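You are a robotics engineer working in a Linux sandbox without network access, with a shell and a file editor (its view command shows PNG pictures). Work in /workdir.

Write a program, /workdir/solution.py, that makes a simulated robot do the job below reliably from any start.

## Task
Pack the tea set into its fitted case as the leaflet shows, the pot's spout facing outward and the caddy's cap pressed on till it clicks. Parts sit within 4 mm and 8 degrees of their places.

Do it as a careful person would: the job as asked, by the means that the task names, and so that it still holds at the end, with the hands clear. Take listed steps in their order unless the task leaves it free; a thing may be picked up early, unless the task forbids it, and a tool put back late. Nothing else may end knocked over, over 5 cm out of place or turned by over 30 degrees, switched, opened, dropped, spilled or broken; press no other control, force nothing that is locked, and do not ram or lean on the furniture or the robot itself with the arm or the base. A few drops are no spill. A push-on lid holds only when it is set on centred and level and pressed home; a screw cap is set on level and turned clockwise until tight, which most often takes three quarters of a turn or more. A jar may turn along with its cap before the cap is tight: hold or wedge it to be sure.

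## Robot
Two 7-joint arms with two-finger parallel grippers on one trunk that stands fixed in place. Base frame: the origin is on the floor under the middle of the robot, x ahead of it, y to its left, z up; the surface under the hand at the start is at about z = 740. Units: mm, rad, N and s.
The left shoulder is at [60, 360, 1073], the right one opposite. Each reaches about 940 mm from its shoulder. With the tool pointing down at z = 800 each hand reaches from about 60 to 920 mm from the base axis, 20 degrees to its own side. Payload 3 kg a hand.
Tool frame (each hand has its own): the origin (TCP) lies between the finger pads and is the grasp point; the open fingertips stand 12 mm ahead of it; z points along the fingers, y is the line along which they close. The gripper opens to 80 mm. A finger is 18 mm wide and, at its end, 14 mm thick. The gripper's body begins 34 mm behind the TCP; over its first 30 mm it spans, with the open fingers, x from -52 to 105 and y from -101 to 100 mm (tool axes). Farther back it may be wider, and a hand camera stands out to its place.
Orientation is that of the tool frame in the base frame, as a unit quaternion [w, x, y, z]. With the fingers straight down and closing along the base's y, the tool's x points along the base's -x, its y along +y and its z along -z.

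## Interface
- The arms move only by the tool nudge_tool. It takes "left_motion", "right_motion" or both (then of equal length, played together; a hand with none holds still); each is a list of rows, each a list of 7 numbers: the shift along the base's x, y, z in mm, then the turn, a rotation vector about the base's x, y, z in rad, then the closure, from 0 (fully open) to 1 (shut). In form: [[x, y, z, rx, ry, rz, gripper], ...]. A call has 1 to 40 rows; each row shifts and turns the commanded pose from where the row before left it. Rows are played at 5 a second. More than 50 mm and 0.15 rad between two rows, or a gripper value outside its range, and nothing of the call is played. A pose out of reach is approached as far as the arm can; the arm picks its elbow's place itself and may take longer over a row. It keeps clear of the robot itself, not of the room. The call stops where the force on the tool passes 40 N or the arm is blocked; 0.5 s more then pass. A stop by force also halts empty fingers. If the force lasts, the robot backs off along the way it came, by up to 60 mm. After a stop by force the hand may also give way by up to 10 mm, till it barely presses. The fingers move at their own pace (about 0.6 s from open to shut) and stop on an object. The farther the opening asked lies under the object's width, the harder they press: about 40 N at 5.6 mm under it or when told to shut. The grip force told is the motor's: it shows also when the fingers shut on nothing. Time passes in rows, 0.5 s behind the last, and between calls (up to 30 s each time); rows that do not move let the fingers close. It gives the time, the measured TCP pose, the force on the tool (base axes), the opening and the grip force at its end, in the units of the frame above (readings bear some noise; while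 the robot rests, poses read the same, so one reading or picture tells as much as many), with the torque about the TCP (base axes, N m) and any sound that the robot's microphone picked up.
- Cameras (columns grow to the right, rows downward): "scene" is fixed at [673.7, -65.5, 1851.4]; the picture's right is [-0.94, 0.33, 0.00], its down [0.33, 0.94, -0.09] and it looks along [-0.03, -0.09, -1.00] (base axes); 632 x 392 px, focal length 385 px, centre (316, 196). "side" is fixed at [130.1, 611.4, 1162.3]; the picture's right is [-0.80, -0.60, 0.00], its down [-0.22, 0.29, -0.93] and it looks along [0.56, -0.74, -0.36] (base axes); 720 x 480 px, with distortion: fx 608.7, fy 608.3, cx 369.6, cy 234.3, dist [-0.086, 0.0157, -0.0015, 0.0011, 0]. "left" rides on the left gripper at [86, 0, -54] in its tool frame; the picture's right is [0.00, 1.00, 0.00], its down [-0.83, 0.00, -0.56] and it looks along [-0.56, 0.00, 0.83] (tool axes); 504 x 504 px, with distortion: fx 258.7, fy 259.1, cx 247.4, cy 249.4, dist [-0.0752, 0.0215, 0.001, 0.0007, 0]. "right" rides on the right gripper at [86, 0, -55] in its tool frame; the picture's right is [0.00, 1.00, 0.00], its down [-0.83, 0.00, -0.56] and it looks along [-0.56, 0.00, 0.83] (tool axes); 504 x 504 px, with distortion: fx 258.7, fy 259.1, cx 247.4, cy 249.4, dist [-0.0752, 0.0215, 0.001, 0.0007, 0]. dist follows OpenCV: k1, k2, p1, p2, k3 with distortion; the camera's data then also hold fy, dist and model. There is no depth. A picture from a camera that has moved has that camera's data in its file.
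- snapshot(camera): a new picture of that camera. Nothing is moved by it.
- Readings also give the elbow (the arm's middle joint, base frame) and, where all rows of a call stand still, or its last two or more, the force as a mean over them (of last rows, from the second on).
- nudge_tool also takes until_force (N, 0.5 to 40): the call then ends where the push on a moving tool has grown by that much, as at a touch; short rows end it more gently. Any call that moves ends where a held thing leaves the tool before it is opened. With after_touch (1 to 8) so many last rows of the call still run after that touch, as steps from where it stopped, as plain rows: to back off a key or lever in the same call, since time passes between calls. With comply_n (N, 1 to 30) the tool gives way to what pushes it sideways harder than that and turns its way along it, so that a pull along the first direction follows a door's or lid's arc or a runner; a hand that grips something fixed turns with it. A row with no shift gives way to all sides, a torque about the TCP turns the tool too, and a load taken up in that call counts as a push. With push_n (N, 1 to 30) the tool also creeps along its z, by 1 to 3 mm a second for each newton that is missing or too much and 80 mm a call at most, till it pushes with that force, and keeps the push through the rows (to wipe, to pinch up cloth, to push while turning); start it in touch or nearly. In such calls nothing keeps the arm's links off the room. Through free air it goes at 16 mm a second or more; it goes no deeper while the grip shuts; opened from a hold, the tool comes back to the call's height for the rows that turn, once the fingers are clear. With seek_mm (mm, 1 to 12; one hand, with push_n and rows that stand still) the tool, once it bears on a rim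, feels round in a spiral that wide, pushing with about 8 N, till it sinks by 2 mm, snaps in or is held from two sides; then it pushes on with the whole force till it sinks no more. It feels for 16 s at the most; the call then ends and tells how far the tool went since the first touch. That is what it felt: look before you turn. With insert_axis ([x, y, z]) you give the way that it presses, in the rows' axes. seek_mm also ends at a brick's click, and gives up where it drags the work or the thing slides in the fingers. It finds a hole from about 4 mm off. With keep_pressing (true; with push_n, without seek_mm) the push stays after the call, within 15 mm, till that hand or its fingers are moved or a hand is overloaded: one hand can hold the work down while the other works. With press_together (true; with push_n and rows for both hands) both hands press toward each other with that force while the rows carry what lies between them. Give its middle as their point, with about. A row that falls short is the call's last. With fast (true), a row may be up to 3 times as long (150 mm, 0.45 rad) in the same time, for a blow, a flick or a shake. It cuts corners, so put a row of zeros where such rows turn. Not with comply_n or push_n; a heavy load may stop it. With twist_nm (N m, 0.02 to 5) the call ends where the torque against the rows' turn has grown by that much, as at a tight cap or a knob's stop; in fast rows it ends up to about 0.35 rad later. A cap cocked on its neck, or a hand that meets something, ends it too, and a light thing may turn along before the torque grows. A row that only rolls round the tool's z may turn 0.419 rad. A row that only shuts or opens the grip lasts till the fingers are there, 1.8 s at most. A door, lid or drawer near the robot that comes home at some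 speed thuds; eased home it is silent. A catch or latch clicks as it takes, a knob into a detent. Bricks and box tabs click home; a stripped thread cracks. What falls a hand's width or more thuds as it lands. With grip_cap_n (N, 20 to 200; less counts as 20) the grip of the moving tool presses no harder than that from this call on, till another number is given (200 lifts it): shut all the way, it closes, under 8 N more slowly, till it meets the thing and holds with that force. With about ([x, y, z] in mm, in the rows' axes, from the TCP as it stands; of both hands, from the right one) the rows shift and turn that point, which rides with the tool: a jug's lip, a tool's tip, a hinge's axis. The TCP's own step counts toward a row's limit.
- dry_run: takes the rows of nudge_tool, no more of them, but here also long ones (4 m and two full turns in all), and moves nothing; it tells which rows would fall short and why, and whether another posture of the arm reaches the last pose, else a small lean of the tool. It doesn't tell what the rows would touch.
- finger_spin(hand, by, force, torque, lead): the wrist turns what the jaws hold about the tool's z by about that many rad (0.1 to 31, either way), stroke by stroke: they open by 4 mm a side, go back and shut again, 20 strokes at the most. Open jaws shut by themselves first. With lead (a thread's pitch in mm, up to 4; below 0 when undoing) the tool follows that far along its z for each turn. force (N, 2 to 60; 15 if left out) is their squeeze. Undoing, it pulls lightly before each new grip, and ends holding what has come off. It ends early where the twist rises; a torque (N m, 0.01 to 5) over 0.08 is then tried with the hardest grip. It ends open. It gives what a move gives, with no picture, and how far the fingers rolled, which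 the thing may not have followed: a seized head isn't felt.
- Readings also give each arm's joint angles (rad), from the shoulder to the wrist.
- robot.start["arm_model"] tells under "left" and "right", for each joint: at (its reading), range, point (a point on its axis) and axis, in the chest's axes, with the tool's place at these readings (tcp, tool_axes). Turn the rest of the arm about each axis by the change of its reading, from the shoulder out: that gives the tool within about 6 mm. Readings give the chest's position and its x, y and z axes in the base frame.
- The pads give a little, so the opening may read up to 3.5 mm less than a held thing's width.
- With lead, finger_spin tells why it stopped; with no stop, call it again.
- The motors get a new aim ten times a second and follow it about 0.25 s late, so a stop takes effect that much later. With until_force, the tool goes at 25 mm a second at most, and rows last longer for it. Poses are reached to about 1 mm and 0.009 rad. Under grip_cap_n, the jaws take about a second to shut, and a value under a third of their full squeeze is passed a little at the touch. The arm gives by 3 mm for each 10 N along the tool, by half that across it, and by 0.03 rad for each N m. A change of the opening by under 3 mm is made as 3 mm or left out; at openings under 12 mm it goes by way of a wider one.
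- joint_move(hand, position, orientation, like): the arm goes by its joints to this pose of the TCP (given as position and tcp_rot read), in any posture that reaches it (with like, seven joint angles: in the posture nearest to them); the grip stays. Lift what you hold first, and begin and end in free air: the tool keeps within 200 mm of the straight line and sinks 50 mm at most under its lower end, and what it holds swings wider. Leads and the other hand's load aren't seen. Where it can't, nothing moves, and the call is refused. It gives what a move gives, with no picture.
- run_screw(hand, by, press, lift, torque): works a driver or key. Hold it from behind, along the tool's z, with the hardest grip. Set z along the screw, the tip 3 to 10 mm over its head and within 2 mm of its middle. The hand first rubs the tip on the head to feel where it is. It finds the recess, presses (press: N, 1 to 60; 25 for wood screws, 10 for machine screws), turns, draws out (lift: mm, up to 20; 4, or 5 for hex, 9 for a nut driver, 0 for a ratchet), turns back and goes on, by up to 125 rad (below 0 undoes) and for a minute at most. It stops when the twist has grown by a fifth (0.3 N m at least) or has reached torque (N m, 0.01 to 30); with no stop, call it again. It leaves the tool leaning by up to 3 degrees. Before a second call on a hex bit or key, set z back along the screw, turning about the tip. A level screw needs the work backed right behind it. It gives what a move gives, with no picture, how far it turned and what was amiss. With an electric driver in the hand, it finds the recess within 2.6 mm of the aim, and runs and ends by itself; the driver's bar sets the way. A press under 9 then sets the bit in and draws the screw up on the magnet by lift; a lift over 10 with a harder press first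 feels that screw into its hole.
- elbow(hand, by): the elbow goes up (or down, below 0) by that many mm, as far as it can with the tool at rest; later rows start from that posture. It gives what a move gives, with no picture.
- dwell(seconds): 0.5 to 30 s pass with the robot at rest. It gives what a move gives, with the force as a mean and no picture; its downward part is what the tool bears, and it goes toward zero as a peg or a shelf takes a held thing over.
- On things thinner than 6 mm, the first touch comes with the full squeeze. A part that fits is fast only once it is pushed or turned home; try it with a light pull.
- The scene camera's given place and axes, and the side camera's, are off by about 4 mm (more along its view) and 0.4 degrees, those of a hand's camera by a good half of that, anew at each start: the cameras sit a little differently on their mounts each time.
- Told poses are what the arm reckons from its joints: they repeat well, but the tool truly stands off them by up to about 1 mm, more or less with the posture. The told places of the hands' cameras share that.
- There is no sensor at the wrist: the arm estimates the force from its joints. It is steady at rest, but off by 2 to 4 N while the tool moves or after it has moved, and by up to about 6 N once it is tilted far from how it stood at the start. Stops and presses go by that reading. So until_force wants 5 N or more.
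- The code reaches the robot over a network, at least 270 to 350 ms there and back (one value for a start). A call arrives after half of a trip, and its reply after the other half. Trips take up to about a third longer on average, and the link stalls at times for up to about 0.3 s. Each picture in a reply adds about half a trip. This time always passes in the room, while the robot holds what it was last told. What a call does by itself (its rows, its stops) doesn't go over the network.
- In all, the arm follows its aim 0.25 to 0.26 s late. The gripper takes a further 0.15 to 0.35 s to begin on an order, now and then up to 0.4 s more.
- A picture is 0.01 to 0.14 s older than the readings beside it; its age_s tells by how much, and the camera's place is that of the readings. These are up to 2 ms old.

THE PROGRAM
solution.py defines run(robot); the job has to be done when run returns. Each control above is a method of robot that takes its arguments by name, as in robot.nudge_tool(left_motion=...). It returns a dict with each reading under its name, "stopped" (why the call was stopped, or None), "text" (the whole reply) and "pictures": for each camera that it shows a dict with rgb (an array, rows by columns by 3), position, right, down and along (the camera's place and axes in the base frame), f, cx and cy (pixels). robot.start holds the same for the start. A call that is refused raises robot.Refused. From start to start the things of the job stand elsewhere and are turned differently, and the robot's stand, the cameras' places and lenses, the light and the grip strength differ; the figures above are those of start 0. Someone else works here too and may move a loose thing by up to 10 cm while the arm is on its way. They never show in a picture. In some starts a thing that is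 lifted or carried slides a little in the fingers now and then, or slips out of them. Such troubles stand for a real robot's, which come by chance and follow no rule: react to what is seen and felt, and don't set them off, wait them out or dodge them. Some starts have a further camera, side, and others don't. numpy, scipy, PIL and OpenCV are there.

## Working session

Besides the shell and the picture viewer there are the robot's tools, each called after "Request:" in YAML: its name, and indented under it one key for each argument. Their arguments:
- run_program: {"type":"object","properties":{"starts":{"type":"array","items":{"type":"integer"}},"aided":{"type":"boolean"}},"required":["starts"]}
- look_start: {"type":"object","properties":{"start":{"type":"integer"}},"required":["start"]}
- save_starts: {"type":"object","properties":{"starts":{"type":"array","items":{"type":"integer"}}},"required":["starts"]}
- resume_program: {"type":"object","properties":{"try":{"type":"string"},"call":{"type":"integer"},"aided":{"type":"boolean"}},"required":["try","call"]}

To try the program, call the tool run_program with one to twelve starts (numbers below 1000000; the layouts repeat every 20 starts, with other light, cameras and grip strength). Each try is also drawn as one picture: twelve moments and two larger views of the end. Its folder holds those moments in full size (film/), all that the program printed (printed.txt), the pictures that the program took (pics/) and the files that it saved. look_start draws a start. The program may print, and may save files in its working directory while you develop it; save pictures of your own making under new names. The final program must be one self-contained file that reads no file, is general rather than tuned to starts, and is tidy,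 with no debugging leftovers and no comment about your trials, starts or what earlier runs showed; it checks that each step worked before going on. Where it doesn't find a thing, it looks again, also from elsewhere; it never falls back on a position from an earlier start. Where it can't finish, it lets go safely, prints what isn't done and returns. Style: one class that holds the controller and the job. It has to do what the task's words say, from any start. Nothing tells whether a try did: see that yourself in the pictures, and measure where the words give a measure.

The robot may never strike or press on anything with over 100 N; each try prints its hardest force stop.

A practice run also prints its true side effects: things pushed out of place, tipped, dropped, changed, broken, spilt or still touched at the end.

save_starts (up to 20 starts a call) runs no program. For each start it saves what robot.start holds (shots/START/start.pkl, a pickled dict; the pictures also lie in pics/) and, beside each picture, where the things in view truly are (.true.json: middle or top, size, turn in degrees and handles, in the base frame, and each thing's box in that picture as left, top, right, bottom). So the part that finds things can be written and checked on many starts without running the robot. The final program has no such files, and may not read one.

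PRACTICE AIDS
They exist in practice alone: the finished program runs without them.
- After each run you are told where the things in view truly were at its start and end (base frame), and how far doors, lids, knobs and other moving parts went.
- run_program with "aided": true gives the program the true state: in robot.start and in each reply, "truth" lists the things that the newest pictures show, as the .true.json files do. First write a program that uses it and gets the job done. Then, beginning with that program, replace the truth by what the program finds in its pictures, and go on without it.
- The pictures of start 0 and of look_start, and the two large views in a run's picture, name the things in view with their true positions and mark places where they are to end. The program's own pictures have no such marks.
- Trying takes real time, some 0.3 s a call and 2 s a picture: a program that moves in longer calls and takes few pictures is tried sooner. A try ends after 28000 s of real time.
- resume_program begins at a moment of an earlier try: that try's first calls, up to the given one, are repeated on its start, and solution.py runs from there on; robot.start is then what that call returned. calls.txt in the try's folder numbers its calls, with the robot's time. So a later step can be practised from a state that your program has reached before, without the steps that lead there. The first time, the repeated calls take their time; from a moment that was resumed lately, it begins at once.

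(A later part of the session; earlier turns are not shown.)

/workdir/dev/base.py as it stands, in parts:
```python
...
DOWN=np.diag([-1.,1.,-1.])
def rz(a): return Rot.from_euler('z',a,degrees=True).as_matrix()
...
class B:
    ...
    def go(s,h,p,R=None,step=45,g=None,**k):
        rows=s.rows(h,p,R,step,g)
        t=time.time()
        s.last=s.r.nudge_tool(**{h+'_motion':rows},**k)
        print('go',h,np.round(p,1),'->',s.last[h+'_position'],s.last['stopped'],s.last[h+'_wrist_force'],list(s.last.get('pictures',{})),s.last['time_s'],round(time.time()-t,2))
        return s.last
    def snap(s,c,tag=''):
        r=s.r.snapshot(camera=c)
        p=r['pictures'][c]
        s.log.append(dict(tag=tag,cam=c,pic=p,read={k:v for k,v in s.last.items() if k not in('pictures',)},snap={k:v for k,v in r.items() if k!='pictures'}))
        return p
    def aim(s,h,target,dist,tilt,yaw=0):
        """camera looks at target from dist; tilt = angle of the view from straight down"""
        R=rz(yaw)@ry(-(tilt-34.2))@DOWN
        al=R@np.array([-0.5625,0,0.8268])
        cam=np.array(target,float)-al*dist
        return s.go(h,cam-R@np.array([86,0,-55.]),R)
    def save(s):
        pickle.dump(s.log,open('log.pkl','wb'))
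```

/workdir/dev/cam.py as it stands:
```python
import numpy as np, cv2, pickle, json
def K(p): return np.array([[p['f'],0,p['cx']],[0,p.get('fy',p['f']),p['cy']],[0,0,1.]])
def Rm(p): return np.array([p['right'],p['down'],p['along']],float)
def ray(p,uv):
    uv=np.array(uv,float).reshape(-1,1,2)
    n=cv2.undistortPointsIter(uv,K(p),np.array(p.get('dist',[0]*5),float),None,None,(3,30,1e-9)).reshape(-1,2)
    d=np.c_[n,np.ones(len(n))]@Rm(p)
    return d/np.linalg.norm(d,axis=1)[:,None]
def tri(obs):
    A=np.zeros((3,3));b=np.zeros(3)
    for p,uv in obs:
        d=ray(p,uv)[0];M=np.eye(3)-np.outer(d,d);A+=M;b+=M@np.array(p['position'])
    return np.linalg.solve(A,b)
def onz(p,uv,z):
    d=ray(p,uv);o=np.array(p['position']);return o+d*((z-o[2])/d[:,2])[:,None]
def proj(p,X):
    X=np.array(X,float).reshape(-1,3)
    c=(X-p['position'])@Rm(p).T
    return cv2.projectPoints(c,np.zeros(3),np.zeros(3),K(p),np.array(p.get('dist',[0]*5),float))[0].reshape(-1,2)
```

View /workdir/view/a.jpg

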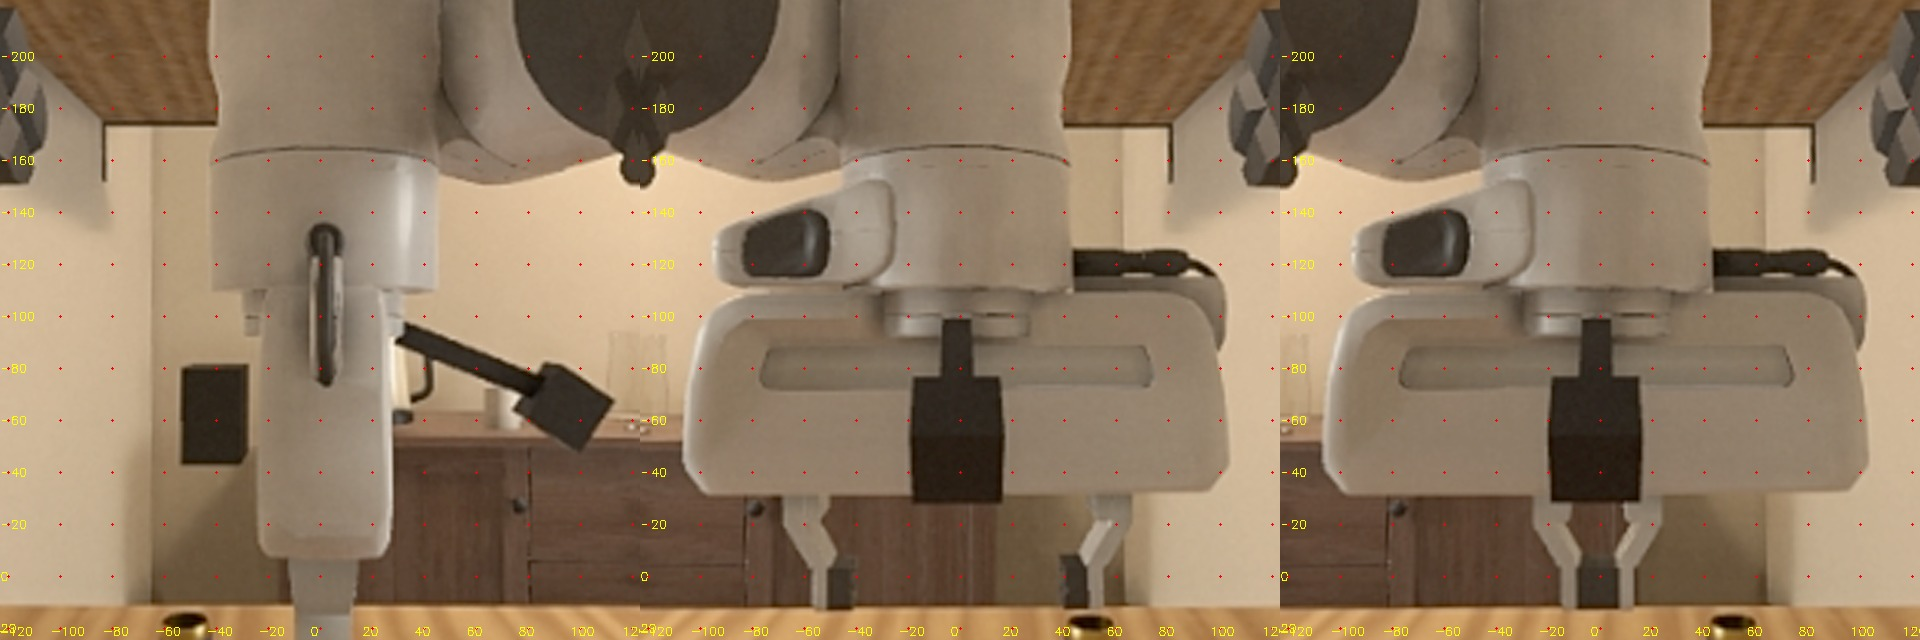

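```bash
cd /workdir; python3 - <<'E'
import sys; sys.path.insert(0,'dev')
from cam import *
L=pickle.load(open('runs/003_start11/log.pkl','rb'))
def rect(i,z,s=5):
    p=L[i]['pic']
    v,u=np.mgrid[0:int(230*s),0:int(330*s)]
    X=np.stack([575+115-v/s,-50+165-u/s,z+0*u],-1)
    uv=proj(p,X.reshape(-1,3)).reshape(*u.shape,2).astype(np.float32)
    return cv2.remap(p['rgb'][:,:,::-1],uv[...,0],uv[...,1],cv2.INTER_CUBIC).astype(np.float32)
ids=[5,6,7,8,9,10,30,31,32,33,34,35]
for z in range(768,790,2):
    R=[cv2.GaussianBlur(np.log(rect(i,z,1)[...,2]+10),(0,0),1) for i in ids]
    G=np.array([np.hypot(cv2.Sobel(r,-1,1,0),cv2.Sobel(r,-1,0,1)) for r in R])
    print(z,round(float((np.median(G,0)**2).mean()),4),end='; ')
im=np.median([rect(i,777) for i in ids],0)
im=(255*(im/255.)**0.6).clip(0,255).astype(np.uint8) if im.min()>=0 else None
for k in range(-160,161,10):
    cv2.putText(im,str(k),((165-k)*5-12,12),0,.4,(0,255,255),1); cv2.putText(im,str(k),(0,(115-k)*5+4),0,.4,(0,255,255),1)
    for k2 in range(-110,111,10): cv2.circle(im,((165-k)*5,(115-k2)*5),1,(0,255,0),-1)
cv2.imwrite('view/a.jpg',im,[1,90])
E
```

```text
768 0.1707; 770 0.1822; 772 0.1963; 774 0.2125; 776 0.2328; 778 0.2589; 780 0.293; 782 0.3321; 784 0.3596; 786 0.3603; 788 0.3431; 
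```

View /workdir/view/a.jpg

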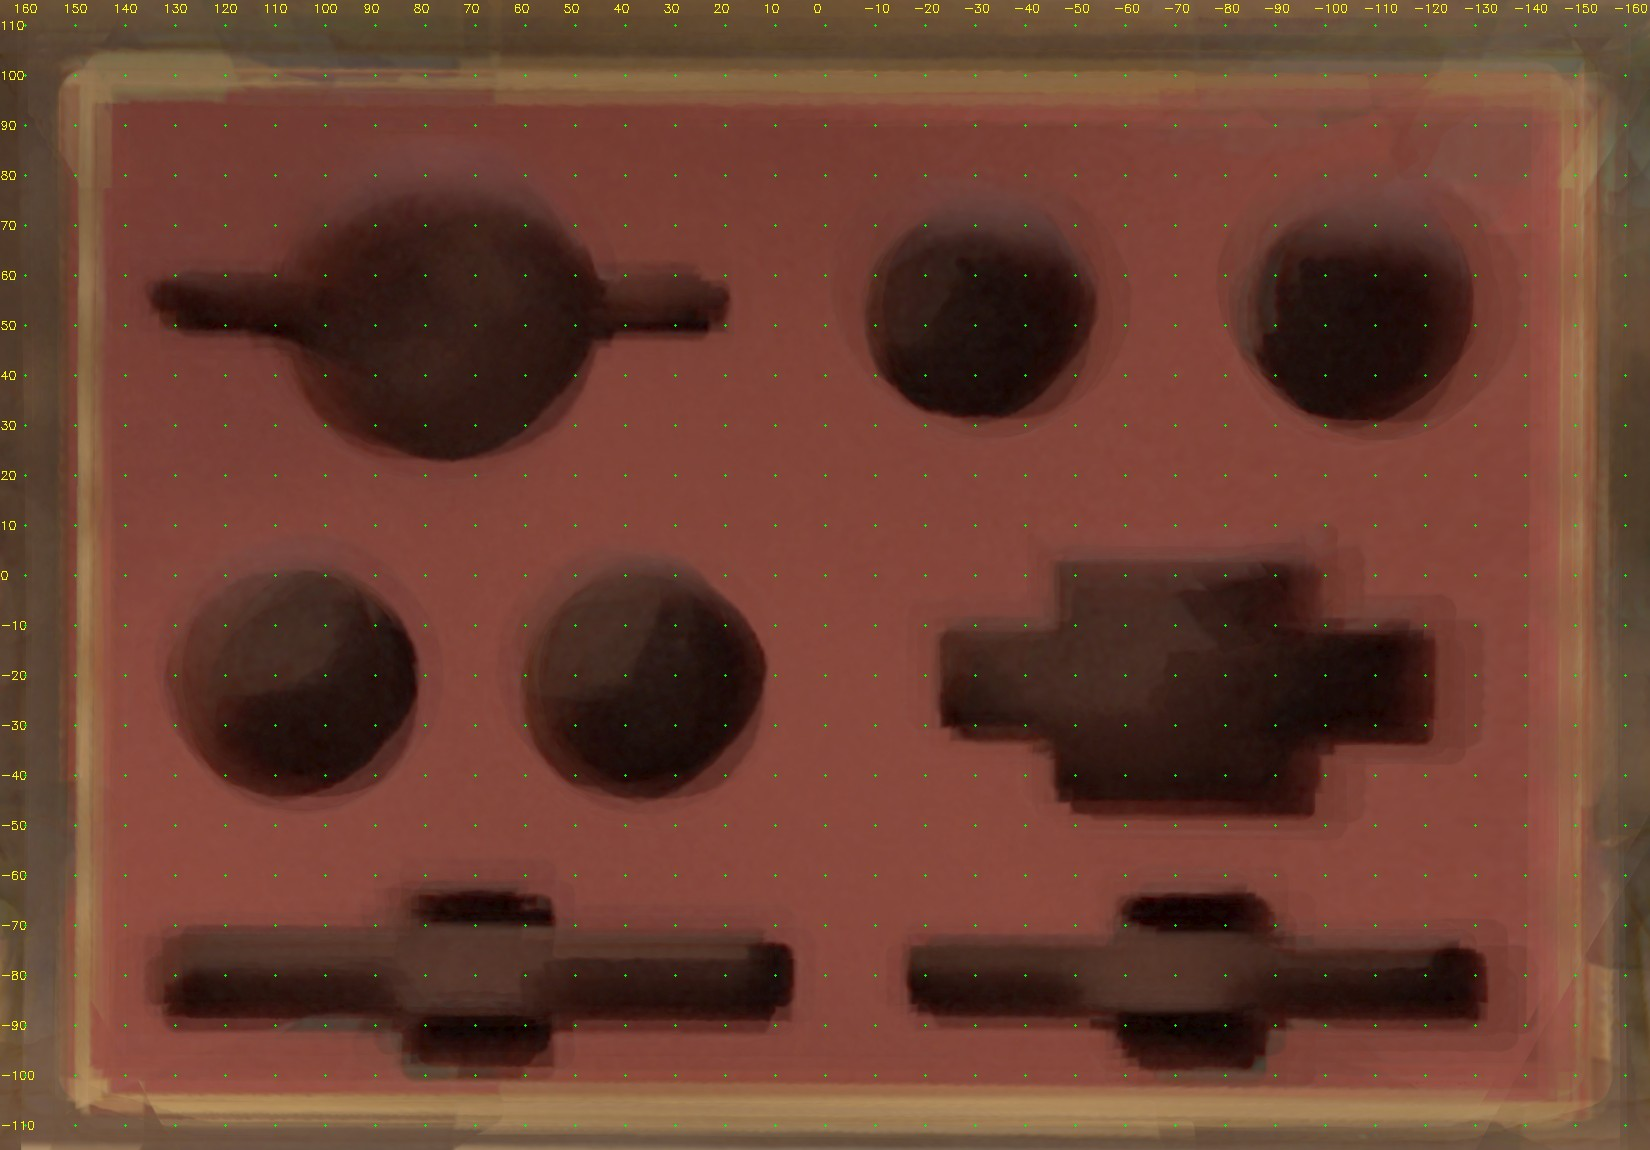

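```bash
cd /workdir; cat > dev/core.py <<'E'
from types import SimpleNamespace as Record

import cv2
import numpy as np
from scipy.spatial.transform import Rotation

X, Y, Z = np.eye(3)


# ---------------------------------------------------------------- poses

def pose(position=(0, 0, 0), rotation=None):
    matrix = np.eye(4)
    matrix[:3, 3] = position
    if rotation is not None:
        matrix[:3, :3] = rotation
    return matrix


def turn(axis, degrees):
    return Rotation.from_rotvec(np.radians(degrees) * np.asarray(axis, float)).as_matrix()


def carry(frame, points):
    return np.asarray(points, float) @ frame[:3, :3].T + frame[:3, 3]


def inverse(frame):
    return pose(-frame[:3, :3].T @ frame[:3, 3], frame[:3, :3].T)


def twisted(frame, twist):
    """The frame shifted by twist[:3] and turned about its own origin by twist[3:]."""
    return pose(frame[:3, 3] + twist[:3], Rotation.from_rotvec(twist[3:]).as_matrix() @ frame[:3, :3])


def twist_between(start, end):
    return np.r_[end[:3, 3] - start[:3, 3], Rotation.from_matrix(end[:3, :3] @ start[:3, :3].T).as_rotvec()]


def unit(vectors):
    return vectors / (np.linalg.norm(vectors, axis=-1, keepdims=True) + 1e-12)


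def angle_between(a, b):
    return np.degrees(np.arccos(np.clip(unit(a) @ unit(b), -1, 1)))


# ---------------------------------------------------------------- shapes

def ring(radius, count=40):
    angles = np.arange(count) * 2 * np.pi / count
    return radius * np.c_[np.cos(angles), np.sin(angles)]


def rounded(half_x, half_y, radius):
    arc = np.radians([0, 22.5, 45, 67.5, 90])
    return np.vstack([np.array([sx * (half_x - radius), sy * (half_y - radius)])
                      + radius * np.c_[np.cos(arc + k * np.pi / 2), np.sin(arc + k * np.pi / 2)]
                      for k, (sx, sy) in enumerate([(1, 1), (-1, 1), (-1, -1), (1, -1)])])


def stack(levels):
    """Rings and paints from (outline, height, paint of the band that follows)."""
    return (np.array([np.c_[outline, np.full(len(outline), z)] for outline, z, _ in levels]),
            [paint for _, _, paint in levels[:-1]])


def lathe(profile):
    return stack([(ring(r), z, paint) for r, z, paint in profile])


def bar(sections):
    """A bar along x from (x, middle y, half width, bottom, top, paint of the stretch that follows)."""
    rings = [[(x, y - w, low), (x, y + w, low), (x, y + w, high), (x, y - w, high)]
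             for x, y, w, low, high, _ in sections]
    rings = np.array([[np.mean(rings[0], 0)] * 4] + rings + [[np.mean(rings[-1], 0)] * 4])
    return rings, [sections[0][-1]] + [section[-1] for section in sections]


def tube(path, paint):
    """A round tube in the xz plane from (x, z, radius)."""
    path = np.array(path, float)
    centres = np.c_[path[:, 0], np.zeros(len(path)), path[:, 1]]
    across = np.cross(unit(np.gradient(centres, axis=0)), Y)
    circle = ring(1, 12)
    rings = centres[:, None] + path[:, 2, None, None] * (circle[:, :1] * Y + circle[:, 1:] * across[:, None])
    ends = np.repeat(centres[[0, -1], None], 12, 1)
    return np.concatenate([ends[:1], rings, ends[1:]]), [paint] * (len(path) + 1)


def subdivide(starts, ends, step):
    """Points along segments, with their directions, lengths and segment numbers."""
    lengths = np.linalg.norm(ends - starts, axis=1)
    counts = np.ceil(lengths / step - 0.01).astype(int)
    owner = np.repeat(np.arange(len(starts)), counts)
    share = (np.arange(len(owner)) - (np.cumsum(counts) - counts)[owner] + 0.5) / counts[owner]
    points = starts[owner] + share[:, None] * (ends - starts)[owner]
    return points, unit(ends - starts)[owner], lengths[owner] / counts[owner], owner


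def solid(*pieces):
    """Triangles, surface samples and edge samples of lofted pieces."""
    triangles, edges, skin = [], [], []
    for rings, paints in pieces:
        after = np.roll(rings, -1, 1)
        a, b, c, d = rings[:-1], after[:-1], after[1:], rings[1:]
        areas = np.cross(c - a, d - b) / 2
        normals = unit(areas)
        paints = np.repeat(np.array(paints)[:, None], rings.shape[1], 1)
        triangles += [np.stack(corners, 2).reshape(-1, 3, 3) for corners in ((a, b, c), (a, c, d))]
        for start, end, one, other, painted in (
                (rings[1:-1], after[1:-1], normals[:-1], normals[1:], paints[:-1] != paints[1:]),
                (a, d, np.roll(normals, 1, 1), normals, np.zeros(paints.shape, bool))):
            points, tangents, lengths, owner = subdivide(start.reshape(-1, 3), end.reshape(-1, 3), 4.0)
            one, other = one.reshape(-1, 3)[owner], other.reshape(-1, 3)[owner]
            crease = np.sum(one * other, 1) < np.cos(np.radians(50))
            edges.append((points, tangents, lengths, one, other, np.maximum(painted.ravel()[owner], 0.4 * crease)))
        near, _, _, face = subdivide(a.reshape(-1, 3), d.reshape(-1, 3), 4.0)
        far = near + (b - a + c - d).reshape(-1, 3)[face] / 2
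        points, _, _, row = subdivide(near, far, 4.0)
        skin.append((points, normals.reshape(-1, 3)[face][row], paints.ravel()[face][row]))
    triangles = np.concatenate(triangles)
    facing = np.cross(triangles[:, 1] - triangles[:, 0], triangles[:, 2] - triangles[:, 0])
    keep = np.linalg.norm(facing, axis=1) > 1e-6
    shape = Record(triangles=triangles[keep], facing=facing[keep])
    shape.points, shape.tangents, shape.lengths, shape.one, shape.other, shape.marked = map(np.concatenate, zip(*edges))
    shape.skin, shape.normals, shape.paints = map(np.concatenate, zip(*skin))
    shape.corners = np.unique(shape.triangles.reshape(-1, 3).round(2), axis=0)
    shape.middle = (shape.corners.min(0) + shape.corners.max(0)) / 2
    shape.radius = np.linalg.norm(shape.corners - shape.middle, axis=1).max()
    return shape


def hidden(shape, eye, points):
    """Which points the shape hides from the eye (all in the shape's frame)."""
    corners = shape.triangles - eye
    depth = np.einsum('ij,ij->i', corners[:, 0], shape.facing)
    corners, facing, depth = corners[depth < 0], shape.facing[depth < 0], depth[depth < 0]
    rays = points - eye
    inside = (rays * (1 - 1.0 / np.linalg.norm(rays, axis=1, keepdims=True))) @ facing.T < depth
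    for k in range(3):
        inside &= rays @ np.cross(corners[:, k], corners[:, (k + 1) % 3]).T <= 0
    return inside.any(1)


def outline(shape, eye):
    """Numbers and weights of the edge samples that show from the eye (in the shape's frame)."""
    rays = eye - shape.points
    one, other = np.einsum('ij,ij->i', rays, shape.one) > 0, np.einsum('ij,ij->i', rays, shape.other) > 0
    weights = np.where(one != other, 1.0, shape.marked * one)
    shown = np.flatnonzero(weights)
    shown = shown[~hidden(shape, eye, shape.points[shown] + 0.3 * unit(shape.one[shown] + shape.other[shown]))]
    spans = np.linalg.norm(np.cross(shape.tangents[shown], unit(rays[shown])), axis=1) * shape.lengths[shown]
    return shown, weights[shown] * spans


# ---------------------------------------------------------------- pictures

def make_view(picture, tool):
    rgb = picture['rgb'].astype(np.float32)
    smooth = cv2.GaussianBlur(rgb, (0, 0), 0.7)
    light = cv2.GaussianBlur(rgb.mean(2), (0, 0), 4) + 25
    channels = smooth @ np.array([[0.33, 0.9, 0.4], [0.33, -0.9, 0.4], [0.33, 0, -0.8]], np.float32)
    gx, gy = (cv2.Scharr(channels, -1, *order) / (32 * light[..., None]) for order in ((1, 0), (0, 1)))
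    axes = Rotation.from_matrix(np.array([picture[k] for k in ('right', 'down', 'along')], float).T).as_matrix()
    camera = pose(picture['position'], axes)
    return Record(rgb=smooth, tensor=np.dstack([(gx * gx).sum(2), (gx * gy).sum(2), (gy * gy).sum(2)]),
                  told=camera, camera=camera, tool=tool,
                  focal=np.array([picture['f'], picture.get('fy', picture['f'])]),
                  centre=np.array([picture['cx'], picture['cy']]), dist=np.array(picture.get('dist', np.zeros(5))))


def project(view, points):
    local = (points - view.camera[:3, 3]) @ view.camera[:3, :3]
    depth = np.maximum(local[..., 2], 1e-3)
    x, y = np.clip(local[..., 0] / depth, -3, 3), np.clip(local[..., 1] / depth, -3, 3)
    k1, k2, p1, p2, _ = view.dist
    r2 = x * x + y * y
    scale = 1 + r2 * (k1 + k2 * r2)
    return np.stack([x * scale + 2 * p1 * x * y + p2 * (r2 + 2 * x * x),
                     y * scale + p1 * (r2 + 2 * y * y) + 2 * p2 * x * y], -1) * view.focal + view.centre


def sample(image, pixels):
    pixels = pixels.astype(np.float32)
    return cv2.remap(image, pixels[..., 0], pixels[..., 1], cv2.INTER_LINEAR)


def contrast(tensor, normals):
    """Strength of the picture's edges across the given normals, less that along them."""
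    nx, ny = normals[..., 0], normals[..., 1]
    across = tensor[..., 0] * nx * nx + 2 * tensor[..., 1] * nx * ny + tensor[..., 2] * ny * ny
    return np.sqrt(np.maximum(across - 3 * (tensor[..., 0] + tensor[..., 2] - across), 0))


def match_edges(view, points, tangents, reach):
    """For model edge points: the offset of the picture's edge (px), its strength and px per mm."""
    pixels = project(view, points)
    along = unit(project(view, points + 0.5 * tangents) - pixels)
    normals = along[:, ::-1] * [-1, 1]
    steps = np.arange(-np.ceil(2 * reach) - 1, np.ceil(2 * reach) + 1.1, 1.0)
    lines = pixels[:, None] + steps[:, None] * normals[:, None]
    tensor = sum(sample(view.tensor, lines + side * along[:, None]) for side in (-1.2, 0, 1.2)) / 3
    profile = contrast(tensor, normals[:, None])
    before, middle, after = profile[:, :-2], profile[:, 1:-1], profile[:, 2:]
    peak = (middle > before) & (middle >= after)
    offsets = steps[1:-1] + np.where(peak, 0.5 * (after - before) / np.maximum(2 * middle - before - after, 1e-9), 0)
    best = np.argmax(peak * np.sqrt(middle) * np.exp(-0.5 * (offsets / reach) ** 2), 1)
    rows = np.arange(len(points))
    slopes = np.stack([np.sum((project(view, points + 0.1 * axis) - pixels) * normals, 1) * 10 for axis in (X, Y, Z)], 1)
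    return offsets[rows, best], (peak * middle)[rows, best], slopes
E
cat > dev/cal1.py <<'E'
import sys,pickle; sys.path.insert(0,'dev')
from core import *
np.set_printoptions(precision=2,suppress=True,linewidth=170)
def toolof(l):
    r=l['read'];h=l['cam'];q=r[h+'_tcp_rot']; return pose(r[h+'_position'],Rotation.from_quat(q[1:]+q[:1]).as_matrix())
def box(x,y,hx,hy): return np.array([[x+hx,y+hy],[x-hx,y+hy],[x-hx,y-hy],[x+hx,y-hy]])
P0=dict(fx=97,fy=147,potx=58,poty=76,potr=32,psw=7,ps1=134,ps0=20,jx=58,jy=-32,jr=24,cx=58,cy=-106,cr=24,ux=-18,uy1=106,uy2=36,ur=24,
 sx=-18,sy=-72,sh=26.5,srx=12,sry=49,tx=-77,ty=70,tl=63,tw=10,trx=18,trl=15,by=-74,bl=58,bw=9,brx=18,brl=15)
def casemodel(p):
    p=Record(**p)
    loops=[[box(0,0,p.fx,p.fy)],[ring(p.potr,48)+[p.potx,p.poty],box(p.potx,(p.ps1+p.ps0)/2,p.psw,(p.ps1-p.ps0)/2)],[ring(p.jr,48)+[p.jx,p.jy]],[ring(p.cr,48)+[p.cx,p.cy]],
     [ring(p.ur,48)+[p.ux,p.uy1]],[ring(p.ur,48)+[p.ux,p.uy2]],[box(p.sx,p.sy,p.sh,p.sh),box(p.sx,p.sy,p.srx,p.sry)],
     [box(p.tx,p.ty,p.tw,p.tl),box(p.tx,p.ty,p.trx,p.trl)],[box(p.tx,p.by,p.bw,p.bl),box(p.tx,p.by,p.brx,p.brl)]]
    out=[]
    for g in loops:
        for i,l in enumerate(g):
            n=12 if len(l)==4 else 1
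            s=((np.arange(n)+.5)/n)[:,None,None]
            pts=(l+(np.roll(l,-1,0)-l)*s).reshape(-1,2); t=np.tile(unit(np.roll(l,-1,0)-l),(n,1))
            if n==1: pts=l; t=unit(np.roll(l,-1,0)-np.roll(l,1,0))
            ok=np.ones(len(pts),bool)
            if len(g)>1: ok=np.array([cv2.pointPolygonTest(g[1-i].astype(np.float32),tuple(map(float,q)),True)<-1.5 for q in pts])
            out.append(np.c_[pts,0*ok,t,0*ok,ok])
    return np.vstack(out)
def free(uv):
    u,v=uv.T
    return (u>4)&(u<499)&(v>4)&(v<430)&~((v>310)&((u<160)|(u>335)))
if __name__=='__main__':
    L=pickle.load(open('runs/003_start11/log.pkl','rb'))
    ids=[i for i,l in enumerate(L) if l['tag']=='case']
    V=[make_view(L[i]['pic'],toolof(L[i])) for i in ids]; H=[int(L[i]['cam']=='left') for i in ids]
    P=dict(P0); keys=list(P); C=pose([575,-50,785]); M=np.zeros((2,6)); E=np.zeros((len(V),6))
    for it,reach in enumerate([6,6,4,4,3,3,2,2,1.5,1.5,1,1,1,1]):
        m=casemodel(P); D=[(casemodel({**P,k:P[k]+.01})[:,:3]-m[:,:3])*100 for k in keys]
        n=6+12+len(keys)+6*len(V); A=np.zeros((n,n)); b=np.zeros(n); st=[]
        for j,(v,h) in enumerate(zip(V,H)):
            R=v.told[:3,:3]
            v.camera=twisted(v.told,np.r_[R@M[h,:3],R@M[h,3:]]+E[j])
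            W=carry(C,m[:,:3]); ok=(m[:,6]>0)&free(project(v,W))
            o,s,a=match_edges(v,W[ok],m[ok,3:6]@C[:3,:3].T,reach)
            w=s**2/(s**2+.04**2)/(1+(o/(reach*.5))**2)
            J=np.zeros((ok.sum(),n)); J[:,:3]=a; J[:,3:6]=np.cross(W[ok]-C[:3,3],a)
            cr=np.cross(W[ok]-v.camera[:3,3],a)
            J[:,6+6*h:12+6*h]=-np.c_[a@R,cr@R]
            for k,d in enumerate(D): J[:,18+k]=((d[ok]@C[:3,:3].T)*a).sum(1)
            q=18+len(keys)+6*j; J[:,q:q+6]=-np.c_[a,cr]
            A+=J.T@(J*w[:,None]); b+=J.T@(w*o); st.append(np.median(abs(o)))
        pr=np.r_[[1e-4]*3,1e6,1e6,1e-2,([1/9]*3+[1/.005**2]*3)*2,[1e-2]*len(keys),([1/.5**2]*3+[1/.001**2]*3)*len(V)]
        x0=np.r_[np.zeros(3),twist_between(pose(),C)[3:],M.ravel(),np.zeros(len(keys)),E.ravel()]
        x=np.linalg.solve(A+np.diag(pr),b-pr*x0)
        C=twisted(C,x[:6]); M+=x[6:18].reshape(2,6); E+=x[18+len(keys):].reshape(-1,6)
        for k,d in zip(keys,x[18:]): P[k]+=d
    print(np.array(st)); print(C); print(M*[1,1,1,57,57,57]); print({k:round(float(v),1) for k,v in P.items()}); print(E*[1,1,1,57,57,57])
    pickle.dump((P,C,M),open('dev/cal1.pkl','wb'))
    v=V[6]; im=cv2.resize(v.rgb[:,:,::-1],None,fx=3,fy=3,interpolation=cv2.INTER_CUBIC); im=(255*(im.clip(0,255)/255)**.6).astype(np.uint8)
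    for u in project(v,carry(C,m[m[:,6]>0,:3])): cv2.circle(im,tuple(((u+.5)*3-.5).round().astype(int).tolist()),1,(0,255,0),-1)
    cv2.imwrite('view/a.jpg',im[::-1,::-1][350:1350])
    for i in (5,7,30,32): print((inverse(toolof(L[i]))@make_view(L[i]['pic'],None).told)[:3].ravel())
E
python3 dev/cal1.py
```

```text
[0.08 0.08 0.09 0.1  0.09 0.09 0.1  0.1  0.11 0.09 0.08 0.09 0.09 0.08]
[[  1.     0.    -0.   573.19]
 [ -0.     1.     0.   -49.86]
 [  0.    -0.     1.   787.45]
 [  0.     0.     0.     1.  ]]
[[ 1.04  0.24  4.09 -0.13  0.19  0.04]
 [ 0.62  0.97 -2.14 -0.16  0.15 -0.07]]
{'fx': 97.2, 'fy': 145.3, 'potx': 51.9, 'poty': 75.0, 'potr': 30.4, 'psw': 6.3, 'ps1': 139.1, 'ps0': 20.0, 'jx': 51.9, 'jy': -28.1, 'jr': 22.3, 'cx': 51.8, 'cy': -100.1, 'cr': 22.7, 'ux': -19.2, 'uy1': 102.0, 'uy2': 36.0, 'ur': 23.3, 'sx': -19.3, 'sy': -68.0, 'sh': 25.8, 'srx': 11.7, 'sry': 47.9, 'tx': -76.2, 'ty': 67.9, 'tl': 60.9, 'tw': 8.8, 'trx': 17.8, 'trl': 14.8, 'by': -70.0, 'bl': 55.8, 'bw': 7.8, 'brx': 17.8, 'brl': 14.9}
[[-0.2   0.23  0.22  0.02  0.01  0.  ]
 [ 0.19 -0.   -0.25 -0.   -0.02  0.01]
 [-0.04 -0.02  0.01  0.    0.01  0.01]
 [ 0.09  0.07  0.21  0.    0.01 -0.01]
 [-0.05  0.    0.06  0.    0.    0.  ]
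 [ 0.07  0.18  0.03  0.01 -0.01 -0.02]
 [ 0.04 -0.23 -0.28 -0.   -0.   -0.  ]
 [-0.03 -0.3   0.1  -0.02  0.   -0.05]
 [-0.15  0.08 -0.18  0.   -0.    0.02]
 [ 0.17  0.12 -0.06 -0.   -0.    0.02]
 [-0.01 -0.14 -0.02  0.01  0.01  0.01]
 [-0.08 -0.04  0.07  0.01  0.01  0.03]
 [-0.07  0.13  0.1   0.01  0.01  0.01]
 [ 0.08 -0.08 -0.01 -0.02 -0.   -0.03]]
[ -0.    -0.83  -0.56  85.52   1.    -0.    -0.    -0.15  -0.    -0.56   0.83 -54.64]
[  0.    -0.83  -0.56  85.68   1.     0.     0.    -0.3   -0.    -0.56   0.83 -55.17]
[ -0.    -0.83  -0.56  86.36   1.    -0.    -0.     0.53  -0.    -0.56   0.83 -56.3 ]
[  0.    -0.83  -0.56  85.94   1.     0.     0.    -0.13   0.    -0.56   0.83 -56.18]
```

```bash
cd /workdir; python3 - <<'E'
s=open('dev/core.py').read()
a=s.index('def bar('); b=s.index('def tube(')
s=s[:a]+'''def bar(sections):
    """A bar along x from (x, cross-section in y and z, paint of the stretch that follows)."""
    ends = [(x, 0 * outline + outline.mean(0), paint) for x, outline, paint in (sections[0], sections[-1])]
    rings, paints = stack([(outline, x, paint) for x, outline, paint in ends[:1] + sections + ends[1:]])
    return np.roll(rings, 1, 2), paints


'''+s[b:]
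s=s.replace('''def rounded(''','''def oblong(half_x, half_y):
    return np.array([(1, 1), (-1, 1), (-1, -1), (1, -1)]) * np.array([half_x, half_y], float)


def rounded(''')
open('dev/core.py','w').write(s)
E
cat > dev/cal2.py <<'E'
import sys,pickle; sys.path.insert(0,'dev')
from core import *
from cal1 import free,toolof
def cup(p): return solid(lathe([(0,0,'g'),(p.r0,0,'g'),(p.r1,p.h,'g'),(p.ri,p.h,'w'),(p.rb,p.zb,'f'),(0,p.zb,'f')]))
def jug(p):
    a=np.abs((np.arange(40)*9+180)%360-180); bump=np.clip(1-a/p.wl,0,1)[:,None]**1.5*ring(1)
    return solid(stack([(ring(0),0,'g'),(ring(p.r0),0,'g'),(ring(p.r0+(p.r1-p.r0)*.75),p.h*.75,'g'),(ring(p.r1)+p.lip*bump,p.h,'g'),(ring(p.ri)+p.lip*bump,p.h,'g'),(ring(p.rb+(p.ri-p.rb)*.75),p.h*.75,'g'),(ring(p.rb),p.zb,'d'),(ring(0),p.zb,'d')]))
def caddy(p): return solid(lathe([(0,0,'b'),(p.r0,0,'b'),(p.r0,p.z1,'o'),(p.r2,p.z2,'o'),(p.r3,p.h,'o'),(p.ri,p.h,'d'),(p.ri,p.zt,'t'),(0,p.zt,'t')]))
def cap(p): return solid(lathe([(0,0,'b'),(p.r0,0,'b'),(p.r0,p.h-1,'b'),(p.r0-1,p.h,'c'),(0,p.h,'c')]))
def sieve(p): return solid(lathe([(0,0,'s'),(13,0,'s'),(20,p.z1,'w'),(p.r0,p.z1,'w'),(p.r0,p.h,'w'),(p.ri,p.h,'w'),(p.r2,p.z2,'s'),(p.r3,p.z3,'m'),(0,p.z3,'m')]))
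def infuser(p): return solid(lathe([(0,0,'s'),(p.r0,0,'s'),(p.r1,p.z1,'f'),(p.r2,p.z1,'f'),(p.r2,p.h,'f'),(p.ri,p.h,'s'),(p.rb,2,'s'),(0,2,'s')]))
def lid(p): return solid(lathe([(0,0,'c'),(13,0,'c'),(13,p.z1,'c'),(p.r0,p.z1,'c'),(p.r0,p.z2,'c'),(p.rk,p.z3,'c'),(p.rk2,p.z4,'c'),(p.rk2*.6,p.z4+1.5,'c'),(0,p.z4+2,'c')]))
def pot(p): return solid(lathe([(0,0,'c'),(p.r0,0,'c'),(p.r1,p.z1,'c'),(p.r2,p.z2,'c'),(p.r3,p.z3,'c'),(p.r4,p.h,'c'),(p.ri,p.h,'c'),(p.ri,p.h-3,'d'),(p.ri,4,'d'),(0,4,'d')]),
  tube([(28,p.s0,p.sr0),(p.sx1,p.s1,p.sr1),(p.sx2,p.s2,p.sr2),(p.sx3,p.s3,p.sr3)],'c'),
  tube([(-28,p.h0,p.hr),(p.hx1,p.h1,p.hr),(p.hx2,p.h2,p.hr),(p.hx3,p.h3,p.hr),(p.hx4,p.h4,p.hr),(-28,p.h5,p.hr)],'c'))
def saucer(p): return solid(stack([(rounded(0,0,0),0,'w'),(rounded(p.a,p.a,p.r),0,'w'),(rounded(p.a,p.a,p.r),p.h,'w'),(rounded(0,0,0),p.h,'w')]),lathe([(p.rr+.4,p.h,'d'),(p.rr,p.h+.05,'e'),(p.rr-.4,p.h,'e')]))
def tongs(p): return solid(*[bar([(x,oblong(w,p.h/2)+(s*y,p.h/2),'w') for x,y,w in [(-p.l,p.y0/2,p.y0/2),(p.x1,p.y1/2,p.y1/2),(p.x2,p.y2,p.w2),(p.x3,p.y3,p.w3),(p.l,p.y4,p.w4)]]) for s in(-1,1)])
def brush(p): return solid(bar([(-p.l,rounded(p.w-1.5,p.h/2-1.5,2)+(0,p.h/2),'w'),(-p.l+3,rounded(p.w,p.h/2,p.r)+(0,p.h/2),'w'),(p.x1-2,rounded(p.w,p.h/2,p.r)+(0,p.h/2),'w'),(p.x1,rounded(p.w2,p.h2,2)+(0,p.h/2),'o'),(p.x2,rounded(p.w2,p.h2,2)+(0,p.h/2),'d'),(p.x2+1,rounded(p.w3,p.h3,2)+(0,p.h/2),'d'),(p.l,rounded(p.w3,p.h3,2)+(0,p.h/2),'d')]))
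MOD=dict(cup=(cup,dict(r0=14.7,r1=25,h=36,ri=23.3,rb=14,zb=3),(580,-255,0)),
jug=(jug,dict(r0=18,r1=25,h=58,ri=23,rb=16,zb=3,lip=4,wl=30),(679,-243,-77)),
caddy=(caddy,dict(r0=22,z1=48,r2=21.5,z2=51,r3=19.5,h=60,ri=18.3,zt=42),(670,-425,0)),
cap=(cap,dict(r0=22,h=14),(663,-340,0)),
sieve=(sieve,dict(r0=27,z1=11,h=22,ri=22.5,r2=20,z2=11,r3=13,z3=1),(585,-425,0)),
infuser=(infuser,dict(r0=15.5,r1=15.5,z1=28,r2=20.5,h=38,ri=16.5,rb=14),(699,303,0)),
lid=(lid,dict(z1=6,r0=21,z2=8,rk=6,z3=12,rk2=6.3,z4=22),(578,150,0)),
pot=(pot,dict(r0=27,r1=29.5,z1=4,r2=29.5,z2=44,r3=27.5,z3=49,r4=20,h=52,ri=17,s0=18,sr0=5,sx1=38,s1=22,sr1=4.5,sx2=46,s2=33,sr2=4,sx3=54,s3=42,sr3=3,hr=3.2,h0=42,hx1=-38,h1=45,hx2=-46,h2=41,hx3=-47,h3=30,hx4=-40,h4=20,h5=15),(684.5,184,-105)),
saucer=(saucer,dict(a=25,r=6,h=8,rr=17),(495,-255,6)),
tongs=(tongs,dict(l=60,h=15,y0=2.5,x1=-45,y1=4,x2=-10,y2=5,w2=2,x3=45,y3=6,w3=2,y4=3.5,w4=1.5),(515,-381,-90)),
brush=(brush,dict(l=55,w=7,h=15,r=3,x1=20,w2=6,h2=6.5,x2=27,w3=6,h3=6.5),(472,-380,-90)))
def overlay(v,shape,T,n=330,r=None,draw=True):
    c=carry(T,shape.middle); u=project(v,c[None])[0]; s=(r or shape.radius*1.1)*259/((c-v.camera[:3,3])@v.camera[:3,2])
    M=np.array([[-2*s/n,0,u[0]+s],[0,-2*s/n,u[1]+s]])
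    im=cv2.warpAffine(v.rgb[:,:,::-1].copy(),M,(n,n),flags=cv2.INTER_CUBIC|cv2.WARP_INVERSE_MAP)
    im=(255*(im.clip(0,255)/255.)**0.65).astype(np.uint8)
    i,w=outline(shape,carry(inverse(T),v.camera[:3,3]))
    if draw:
      for q in project(v,carry(T,shape.points[i])):
        cv2.circle(im,tuple(((u+s-q)*n/2/s*16).round().astype(int).tolist()),14,(255,0,255),-1,cv2.LINE_AA,4)
    return im
def fitshape(name,V,T,P,tiles,sig=1.5,reaches=(5,4,3,3,2,2,1.5,1.5,1,1,1),fixz=True):
    f=MOD[name][0]; P=dict(P); P0=dict(P); keys=list(P)
    for reach in reaches:
        m=f(Record(**P)); D=[]
        for k in keys:
            for e in (1e-4,-1e-4):
                m2=f(Record(**{**P,k:P[k]+e}))
                if len(m2.points)==len(m.points): D.append((m2.points-m.points)/e); break
        n=6+len(keys); A=np.zeros((n,n)); b=np.zeros(n); st=[]
        for v in V:
            i,wt=outline(m,carry(inverse(T),v.camera[:3,3])); W=carry(T,m.points[i]); ok=free(project(v,W)); i,wt,W=i[ok],wt[ok],W[ok]
            if len(i)<5: continue
            o,s,a=match_edges(v,W,m.tangents[i]@T[:3,:3].T,reach)
            w=wt/4*s**2/(s**2+.03**2)/(1+(o/(reach*.5))**2)
            J=np.c_[a,np.cross(W-T[:3,3],a),np.array([((d[i]@T[:3,:3].T)*a).sum(1) for d in D]).T]
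            A+=J.T@(J*w[:,None]); b+=J.T@(w*o); st.append(np.median(abs(o)))
        pr=np.r_[1e-2,1e-2,1e6,1e9,1e9,10,[1/sig**2]*len(keys)] if fixz else np.r_[1e-2,1e-2,1e-2,10,10,10,[1/sig**2]*len(keys)]
        x0=np.r_[np.zeros(6),[P[k]-P0[k] for k in keys]]
        x=np.linalg.solve(A+np.diag(pr),b-pr*x0)
        T=twisted(T,x[:6])
        for k,d in zip(keys,x[6:]): P[k]+=d
    print(name,T[:3,3],round(np.degrees(np.arctan2(T[1,0],T[0,0])),1),np.array(st),{k:round(float(v),1) for k,v in P.items()})
    m=f(Record(**P))
    tiles+=[overlay(v,m,T) for v in V[:3]]
    return T,P
if __name__=='__main__':
    L=pickle.load(open('runs/003_start11/log.pkl','rb')); _,C,M=pickle.load(open('dev/cal1.pkl','rb'))
    V=[]
    for l in L[12:30]+L[37:49]:
        v=make_view(l['pic'],toolof(l)); R=v.told[:3,:3]; m=M[int(l['cam']=='left')]; v.camera=twisted(v.told,np.r_[R@m[:3],R@m[3:]]); V.append(v)
    tiles=[]
    for name in sys.argv[1:]:
        f,P,(x,y,a)=MOD[name]; T=pose([x-1,y,749.3],turn(Z,a)); c=T[:3,3]+[0,0,15]
        sc=[np.linalg.norm(project(v,c[None])[0]-250)+np.linalg.norm(c-v.camera[:3,3]) for v in V]
        fitshape(name,[V[i] for i in np.argsort(sc)[:6] if sc[i]<380],T,P,tiles)
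    tiles+=[tiles[0]*0]*(-len(tiles)%6)
    cv2.imwrite('view/a.jpg',np.vstack([np.hstack(tiles[i:i+6]) for i in range(0,len(tiles),6)]),[1,90])
E
time python3 dev/cal2.py cup jug caddy cap sieve infuser lid pot saucer tongs brush
```

```text
cup [ 579.94 -254.81  749.3 ] -6.4 [0.36 0.15 0.24 0.15 0.32 0.26] {'r0': 14.3, 'r1': 25.1, 'h': 35.7, 'ri': 25.2, 'rb': 15.3, 'zb': 1.9}
jug [ 679.1  -242.91  749.3 ] -76.9 [0.22 0.33 0.38 0.6  0.48 0.41] {'r0': 17.8, 'r1': 25.1, 'h': 58.4, 'ri': 22.5, 'rb': 16.6, 'zb': 4.8, 'lip': 4.3, 'wl': 29.7}
caddy [ 670.16 -424.81  749.3 ] 2.5 [0.58 0.35 0.27 0.49 0.52 0.33] {'r0': 21.9, 'z1': 48.3, 'r2': 20.9, 'z2': 50.9, 'r3': 18.5, 'h': 60.3, 'ri': 18.4, 'zt': 43.2}
cap [ 663.52 -331.55  749.3 ] -8.1 [0.95 2.   2.   2.   2.   2.  ] {'r0': 22.8, 'h': 16.6}
sieve [ 584.98 -424.71  749.3 ] -0.8 [0.18 0.37 0.29 0.43 0.2  0.27] {'r0': 27.1, 'z1': 13.2, 'h': 22.3, 'ri': 22.4, 'r2': 19.6, 'z2': 12.1, 'r3': 14.4, 'z3': 1.3}
infuser [699.1  302.87 749.3 ] 4.5 [0.7  0.19 0.39 0.25 0.43 0.43] {'r0': 14.8, 'r1': 17.8, 'z1': 30.8, 'r2': 20.6, 'h': 39.0, 'ri': 16.9, 'rb': 14.2}
lid [577.98 149.43 749.3 ] 3.5 [0.41 0.22 0.4  0.85 0.37 0.84] {'z1': 8.1, 'r0': 21.2, 'z2': 9.7, 'rk': 5.4, 'z3': 12.7, 'rk2': 6.5, 'z4': 22.9}
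pot [684.6  183.98 749.3 ] -102.6 [0.87 0.41 0.63 0.98 0.6  0.79] {'r0': 25.3, 'r1': 29.1, 'z1': 4.1, 'r2': 29.4, 'z2': 44.7, 'r3': 27.7, 'z3': 52.0, 'r4': 16.9, 'h': 52.2, 'ri': 17.3, 's0': 18.5, 'sr0': 4.0, 'sx1': 36.6, 's1': 24.0, 'sr1': 3.9, 'sx2': 45.5, 's2': 33.5, 'sr2': 2.7, 'sx3': 53.5, 's3': 41.7, 'sr3': 3.6, 'hr': 1.8, 'h0': 42.6, 'hx1': -38.3, 'h1': 45.9, 'hx2': -47.4, 'h2': 42.5, 'hx3': -48.7, 'h3': 28.8, 'hx4': -40.6, 'h4': 20.0, 'h5': 15.2}
saucer [ 494.9  -254.71  749.3 ] 5.8 [0.11 0.25 0.24 0.15 0.26 0.27] {'a': 24.9, 'r': 6.6, 'h': 8.0, 'rr': 17.7}
tongs [ 514.98 -379.81  749.3 ] -90.2 [0.23 0.2  0.39 0.18 0.28 0.22] {'l': 60.0, 'h': 15.5, 'y0': 2.7, 'x1': -46.5, 'y1': 4.3, 'x2': -12.0, 'y2': 5.1, 'w2': 1.5, 'x3': 45.1, 'y3': 6.3, 'w3': 1.6, 'y4': 4.5, 'w4': 1.5}
brush [ 471.7  -379.57  749.3 ] -90.1 [0.28 0.57 0.38 0.36 0.67 0.55] {'l': 54.0, 'w': 7.0, 'h': 16.1, 'r': 3.1, 'x1': 18.2, 'w2': 6.6, 'h2': 6.3, 'x2': 25.5, 'w3': 6.2, 'h3': 6.2}
real	0m3.285s
user	0m3.265s
sys	0m0.251s
```

View /workdir/view/a.jpg

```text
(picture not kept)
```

```bash
cd /workdir; python3 - <<'E'
import sys,pickle; sys.path.insert(0,'dev')
from cal2 import *
L=pickle.load(open('runs/003_start11/log.pkl','rb')); _,C,M=pickle.load(open('dev/cal1.pkl','rb'))
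V=[]
for l in L[12:24]:
    v=make_view(l['pic'],toolof(l)); R=v.told[:3,:3]; m=M[0]; v.camera=twisted(v.told,np.r_[R@m[:3],R@m[3:]]); V.append(v)
fitshape('cap',[V[i] for i in (0,1,3,4,6,7,9,10)],pose([670,-330,749.3]),dict(r0=22,h=12),[],reaches=(8,8,5,4,3,2,1,1,1))
E
cat dev/base.py > solution.py; cat >> solution.py <<'E'
import builtins
LOG=open('log.txt','w')
def print(*a): builtins.print(*a,file=LOG,flush=True)
def run(robot):
    b=B(robot)
    def show(tag,h): 
        l=b.last; print(tag,l[h+'_position'],l[h+'_tcp_rot'],'F',l[h+'_wrist_force'],'gap',l[h+'_finger_gap'],l[h+'_gripper_force'],l['stopped'],l['time_s'],{k:v for k,v in l.items() if 'sound' in k or 'hear' in k})
    def raw(h,rows,**k):
        b.last=robot.nudge_tool(**{h+'_motion':[list(map(float,r))+[0]*(6-len(r))+[b.grip[h]] for r in rows]},**k)
    def fine(h,p,R):
        b.go(h,p,R)
        for i in range(2):
            b.last=robot.dwell(seconds=.5)
            if np.abs(b.pose(h)[0]-p).max()<.3: break
            b.go(h,p,R)
    def grip(h,gap,**k):
        b.grip[h]=1-gap/80; raw(h,[[0,0,0]],**k); show('grip',h)
    try:
        h='right'
        b.go('left',[450,350,1000],DOWN)
        b.go(h,[600,-300,900],DOWN)
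        for i in range(2): b.last=robot.dwell(seconds=.5); show('dwell',h)
        for d in ([0,0,0],[0,0,0],[.5,0,0],[.5,0,0],[-.5,0,0],[0,.5,0],[0,-.5,0]):
            raw(h,[d]); show(d,h)
        raw(h,[[0,0,-20]]*2+[[0,0,0]]*3); show('settled',h); b.last=robot.dwell(seconds=.5); show('dwell',h)
        def pp(name,h,src,zs,yaw0,w,dst,yaw1,zlow,pre=12,rel=8,press=0):
            print('=====',name)
            R0=rz(yaw0)@DOWN; R1=rz(yaw1)@DOWN
            b.grip[h]=1-min(80,w+pre)/80
            b.go(h,[*b.pose(h)[0][:2],890],None)
            b.go(h,[*src,880],R0); b.snap(h,name+' above')
            fine(h,np.array([*src,zs+12.]),R0)
            grip(h,0,grip_cap_n=40); b.last=robot.dwell(seconds=.5); show('held',h); b.snap(h,name+' held')
            b.go(h,[*src,900],R0); show('lifted',h); b.snap(h,name+' lifted')
            if name in('lid','sieve','infuser','cap'):
                o='left' if h=='right' else 'right'; sg=1 if o=='left' else -1
                b.go(h,[520,0,980],DOWN); b.go(o,[480,sg*300,980],rz(-sg*90)@DOWN)
                b.aim(o,[520,0,965],215,90,-sg*80); b.snap(o,name+' under')
                b.go(o,[480,sg*300,980],rz(-sg*80)@DOWN); b.go(o,[450,sg*350,1000],DOWN)
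            b.go(h,[*dst,900],R1)
            fine(h,np.array([*dst,zlow+12.]),R1); b.snap(h,name+' hover')
            raw(h,[[0,0,-2]]*25,until_force=7); show('touch',h); print(b.last['text'][:0],[l for l in b.last['text'].split('\n') if not l.startswith(('left_','right_','chest'))])
            b.last=robot.dwell(seconds=.5); show('dwell',h); b.snap(h,name+' down')
            if press:
                for i in range(3):
                    raw(h,[[0,0,-1]]*15,until_force=press); show('press',h); print([l for l in b.last['text'].split('\n') if not l.startswith(('left_','right_','chest'))])
                    if b.last[h+'_wrist_force'][2]>25: break
            grip(h,w+rel); b.go(h,[*dst,890],R1); b.snap(h,name+' done')
            print([ (t['name'],t['centre'],t['yaw'],t['tilt'],t['foot_top_z']) for t in b.last.get('truth',[]) if name in t['name'] and abs(t['centre'][1]+50)<150])
        cx,cy=573.2,-49.9
        r,l='right','left'
        def park(h): b.go(h,[450,350 if h==l else -350,1000],DOWN)
        pp('caddy',r,(670,-425),749+36,0,44,(cx+52,cy-100),0,830)
        pp('jug',r,(679,-243),749+44,-77+0,50,(cx+52,cy-28),-90,838)
        pp('sieve',r,(585,-425),749+14.5,0,54,(cx+52,cy-28),0,840)
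        pp('cap',r,(670,-325),749+2,0,44,(cx+52,cy-100),0,835,press=12)
        pp('cup',r,(580,-255),749+29,0,50,(cx-19,cy+36),0,822)
        pp('cup',r,(585,-340),749+29,0,50,(cx-19,cy+36),0,840)
        pp('saucer',r,(495,-255),749+1.5,6,50,(cx-19,cy-68),0,793,rel=4)
        pp('tongs',r,(515,-380),749+9,-90,14,(cx-76,cy+68),-90,803,pre=20)
        pp('brush',r,(472,-380),749+9,-90,14,(cx-76,cy-70),-90,803,pre=20)
        park(r)
        pp('pot',l,(684.5,184),749+34,-103,59,(cx+52,cy+75),-270+360 if 0 else 90,826) if 0 else None
    finally:
        b.save()
E
```

```text
cap [ 664.04 -326.97  749.3 ] -24.2 [0.77 0.73 0.63 0.71 0.92 0.68 0.94 0.61] {'r0': 23.2, 'h': 14.1}
```

```bash
cd /workdir; python3 - <<'E'
import sys,pickle; sys.path.insert(0,'dev')
from cal2 import *
L=pickle.load(open('runs/003_start11/log.pkl','rb')); _,C,M=pickle.load(open('dev/cal1.pkl','rb'))
V=[]
for l in L[12:24]:
    v=make_view(l['pic'],toolof(l)); R=v.told[:3,:3]; m=M[0]; v.camera=twisted(v.told,np.r_[R@m[:3],R@m[3:]]); V.append(v)
for x,y in((665,-335),(670,-330),(668,-325),(672,-335)):
  fitshape('cap',[V[i] for i in (0,1,3,4,6,7,9,10)],pose([x,y,749.3]),dict(r0=22,h=12),[],reaches=(8,8,5,4,3,2,1,1,1))
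E
```

```text
cap [ 664.05 -326.98  749.3 ] 11.4 [0.77 0.73 0.64 0.7  0.92 0.68 0.93 0.56] {'r0': 23.2, 'h': 14.1}
cap [ 664.04 -326.97  749.3 ] -24.2 [0.77 0.73 0.63 0.71 0.92 0.68 0.94 0.61] {'r0': 23.2, 'h': 14.1}
cap [ 664.04 -326.97  749.3 ] 5.7 [0.78 0.74 0.64 0.66 0.89 0.67 0.92 0.52] {'r0': 23.2, 'h': 14.1}
cap [ 664.06 -326.98  749.3 ] 4.5 [0.73 0.63 0.72 0.74 0.96 0.58 0.94 0.52] {'r0': 23.1, 'h': 14.2}
```

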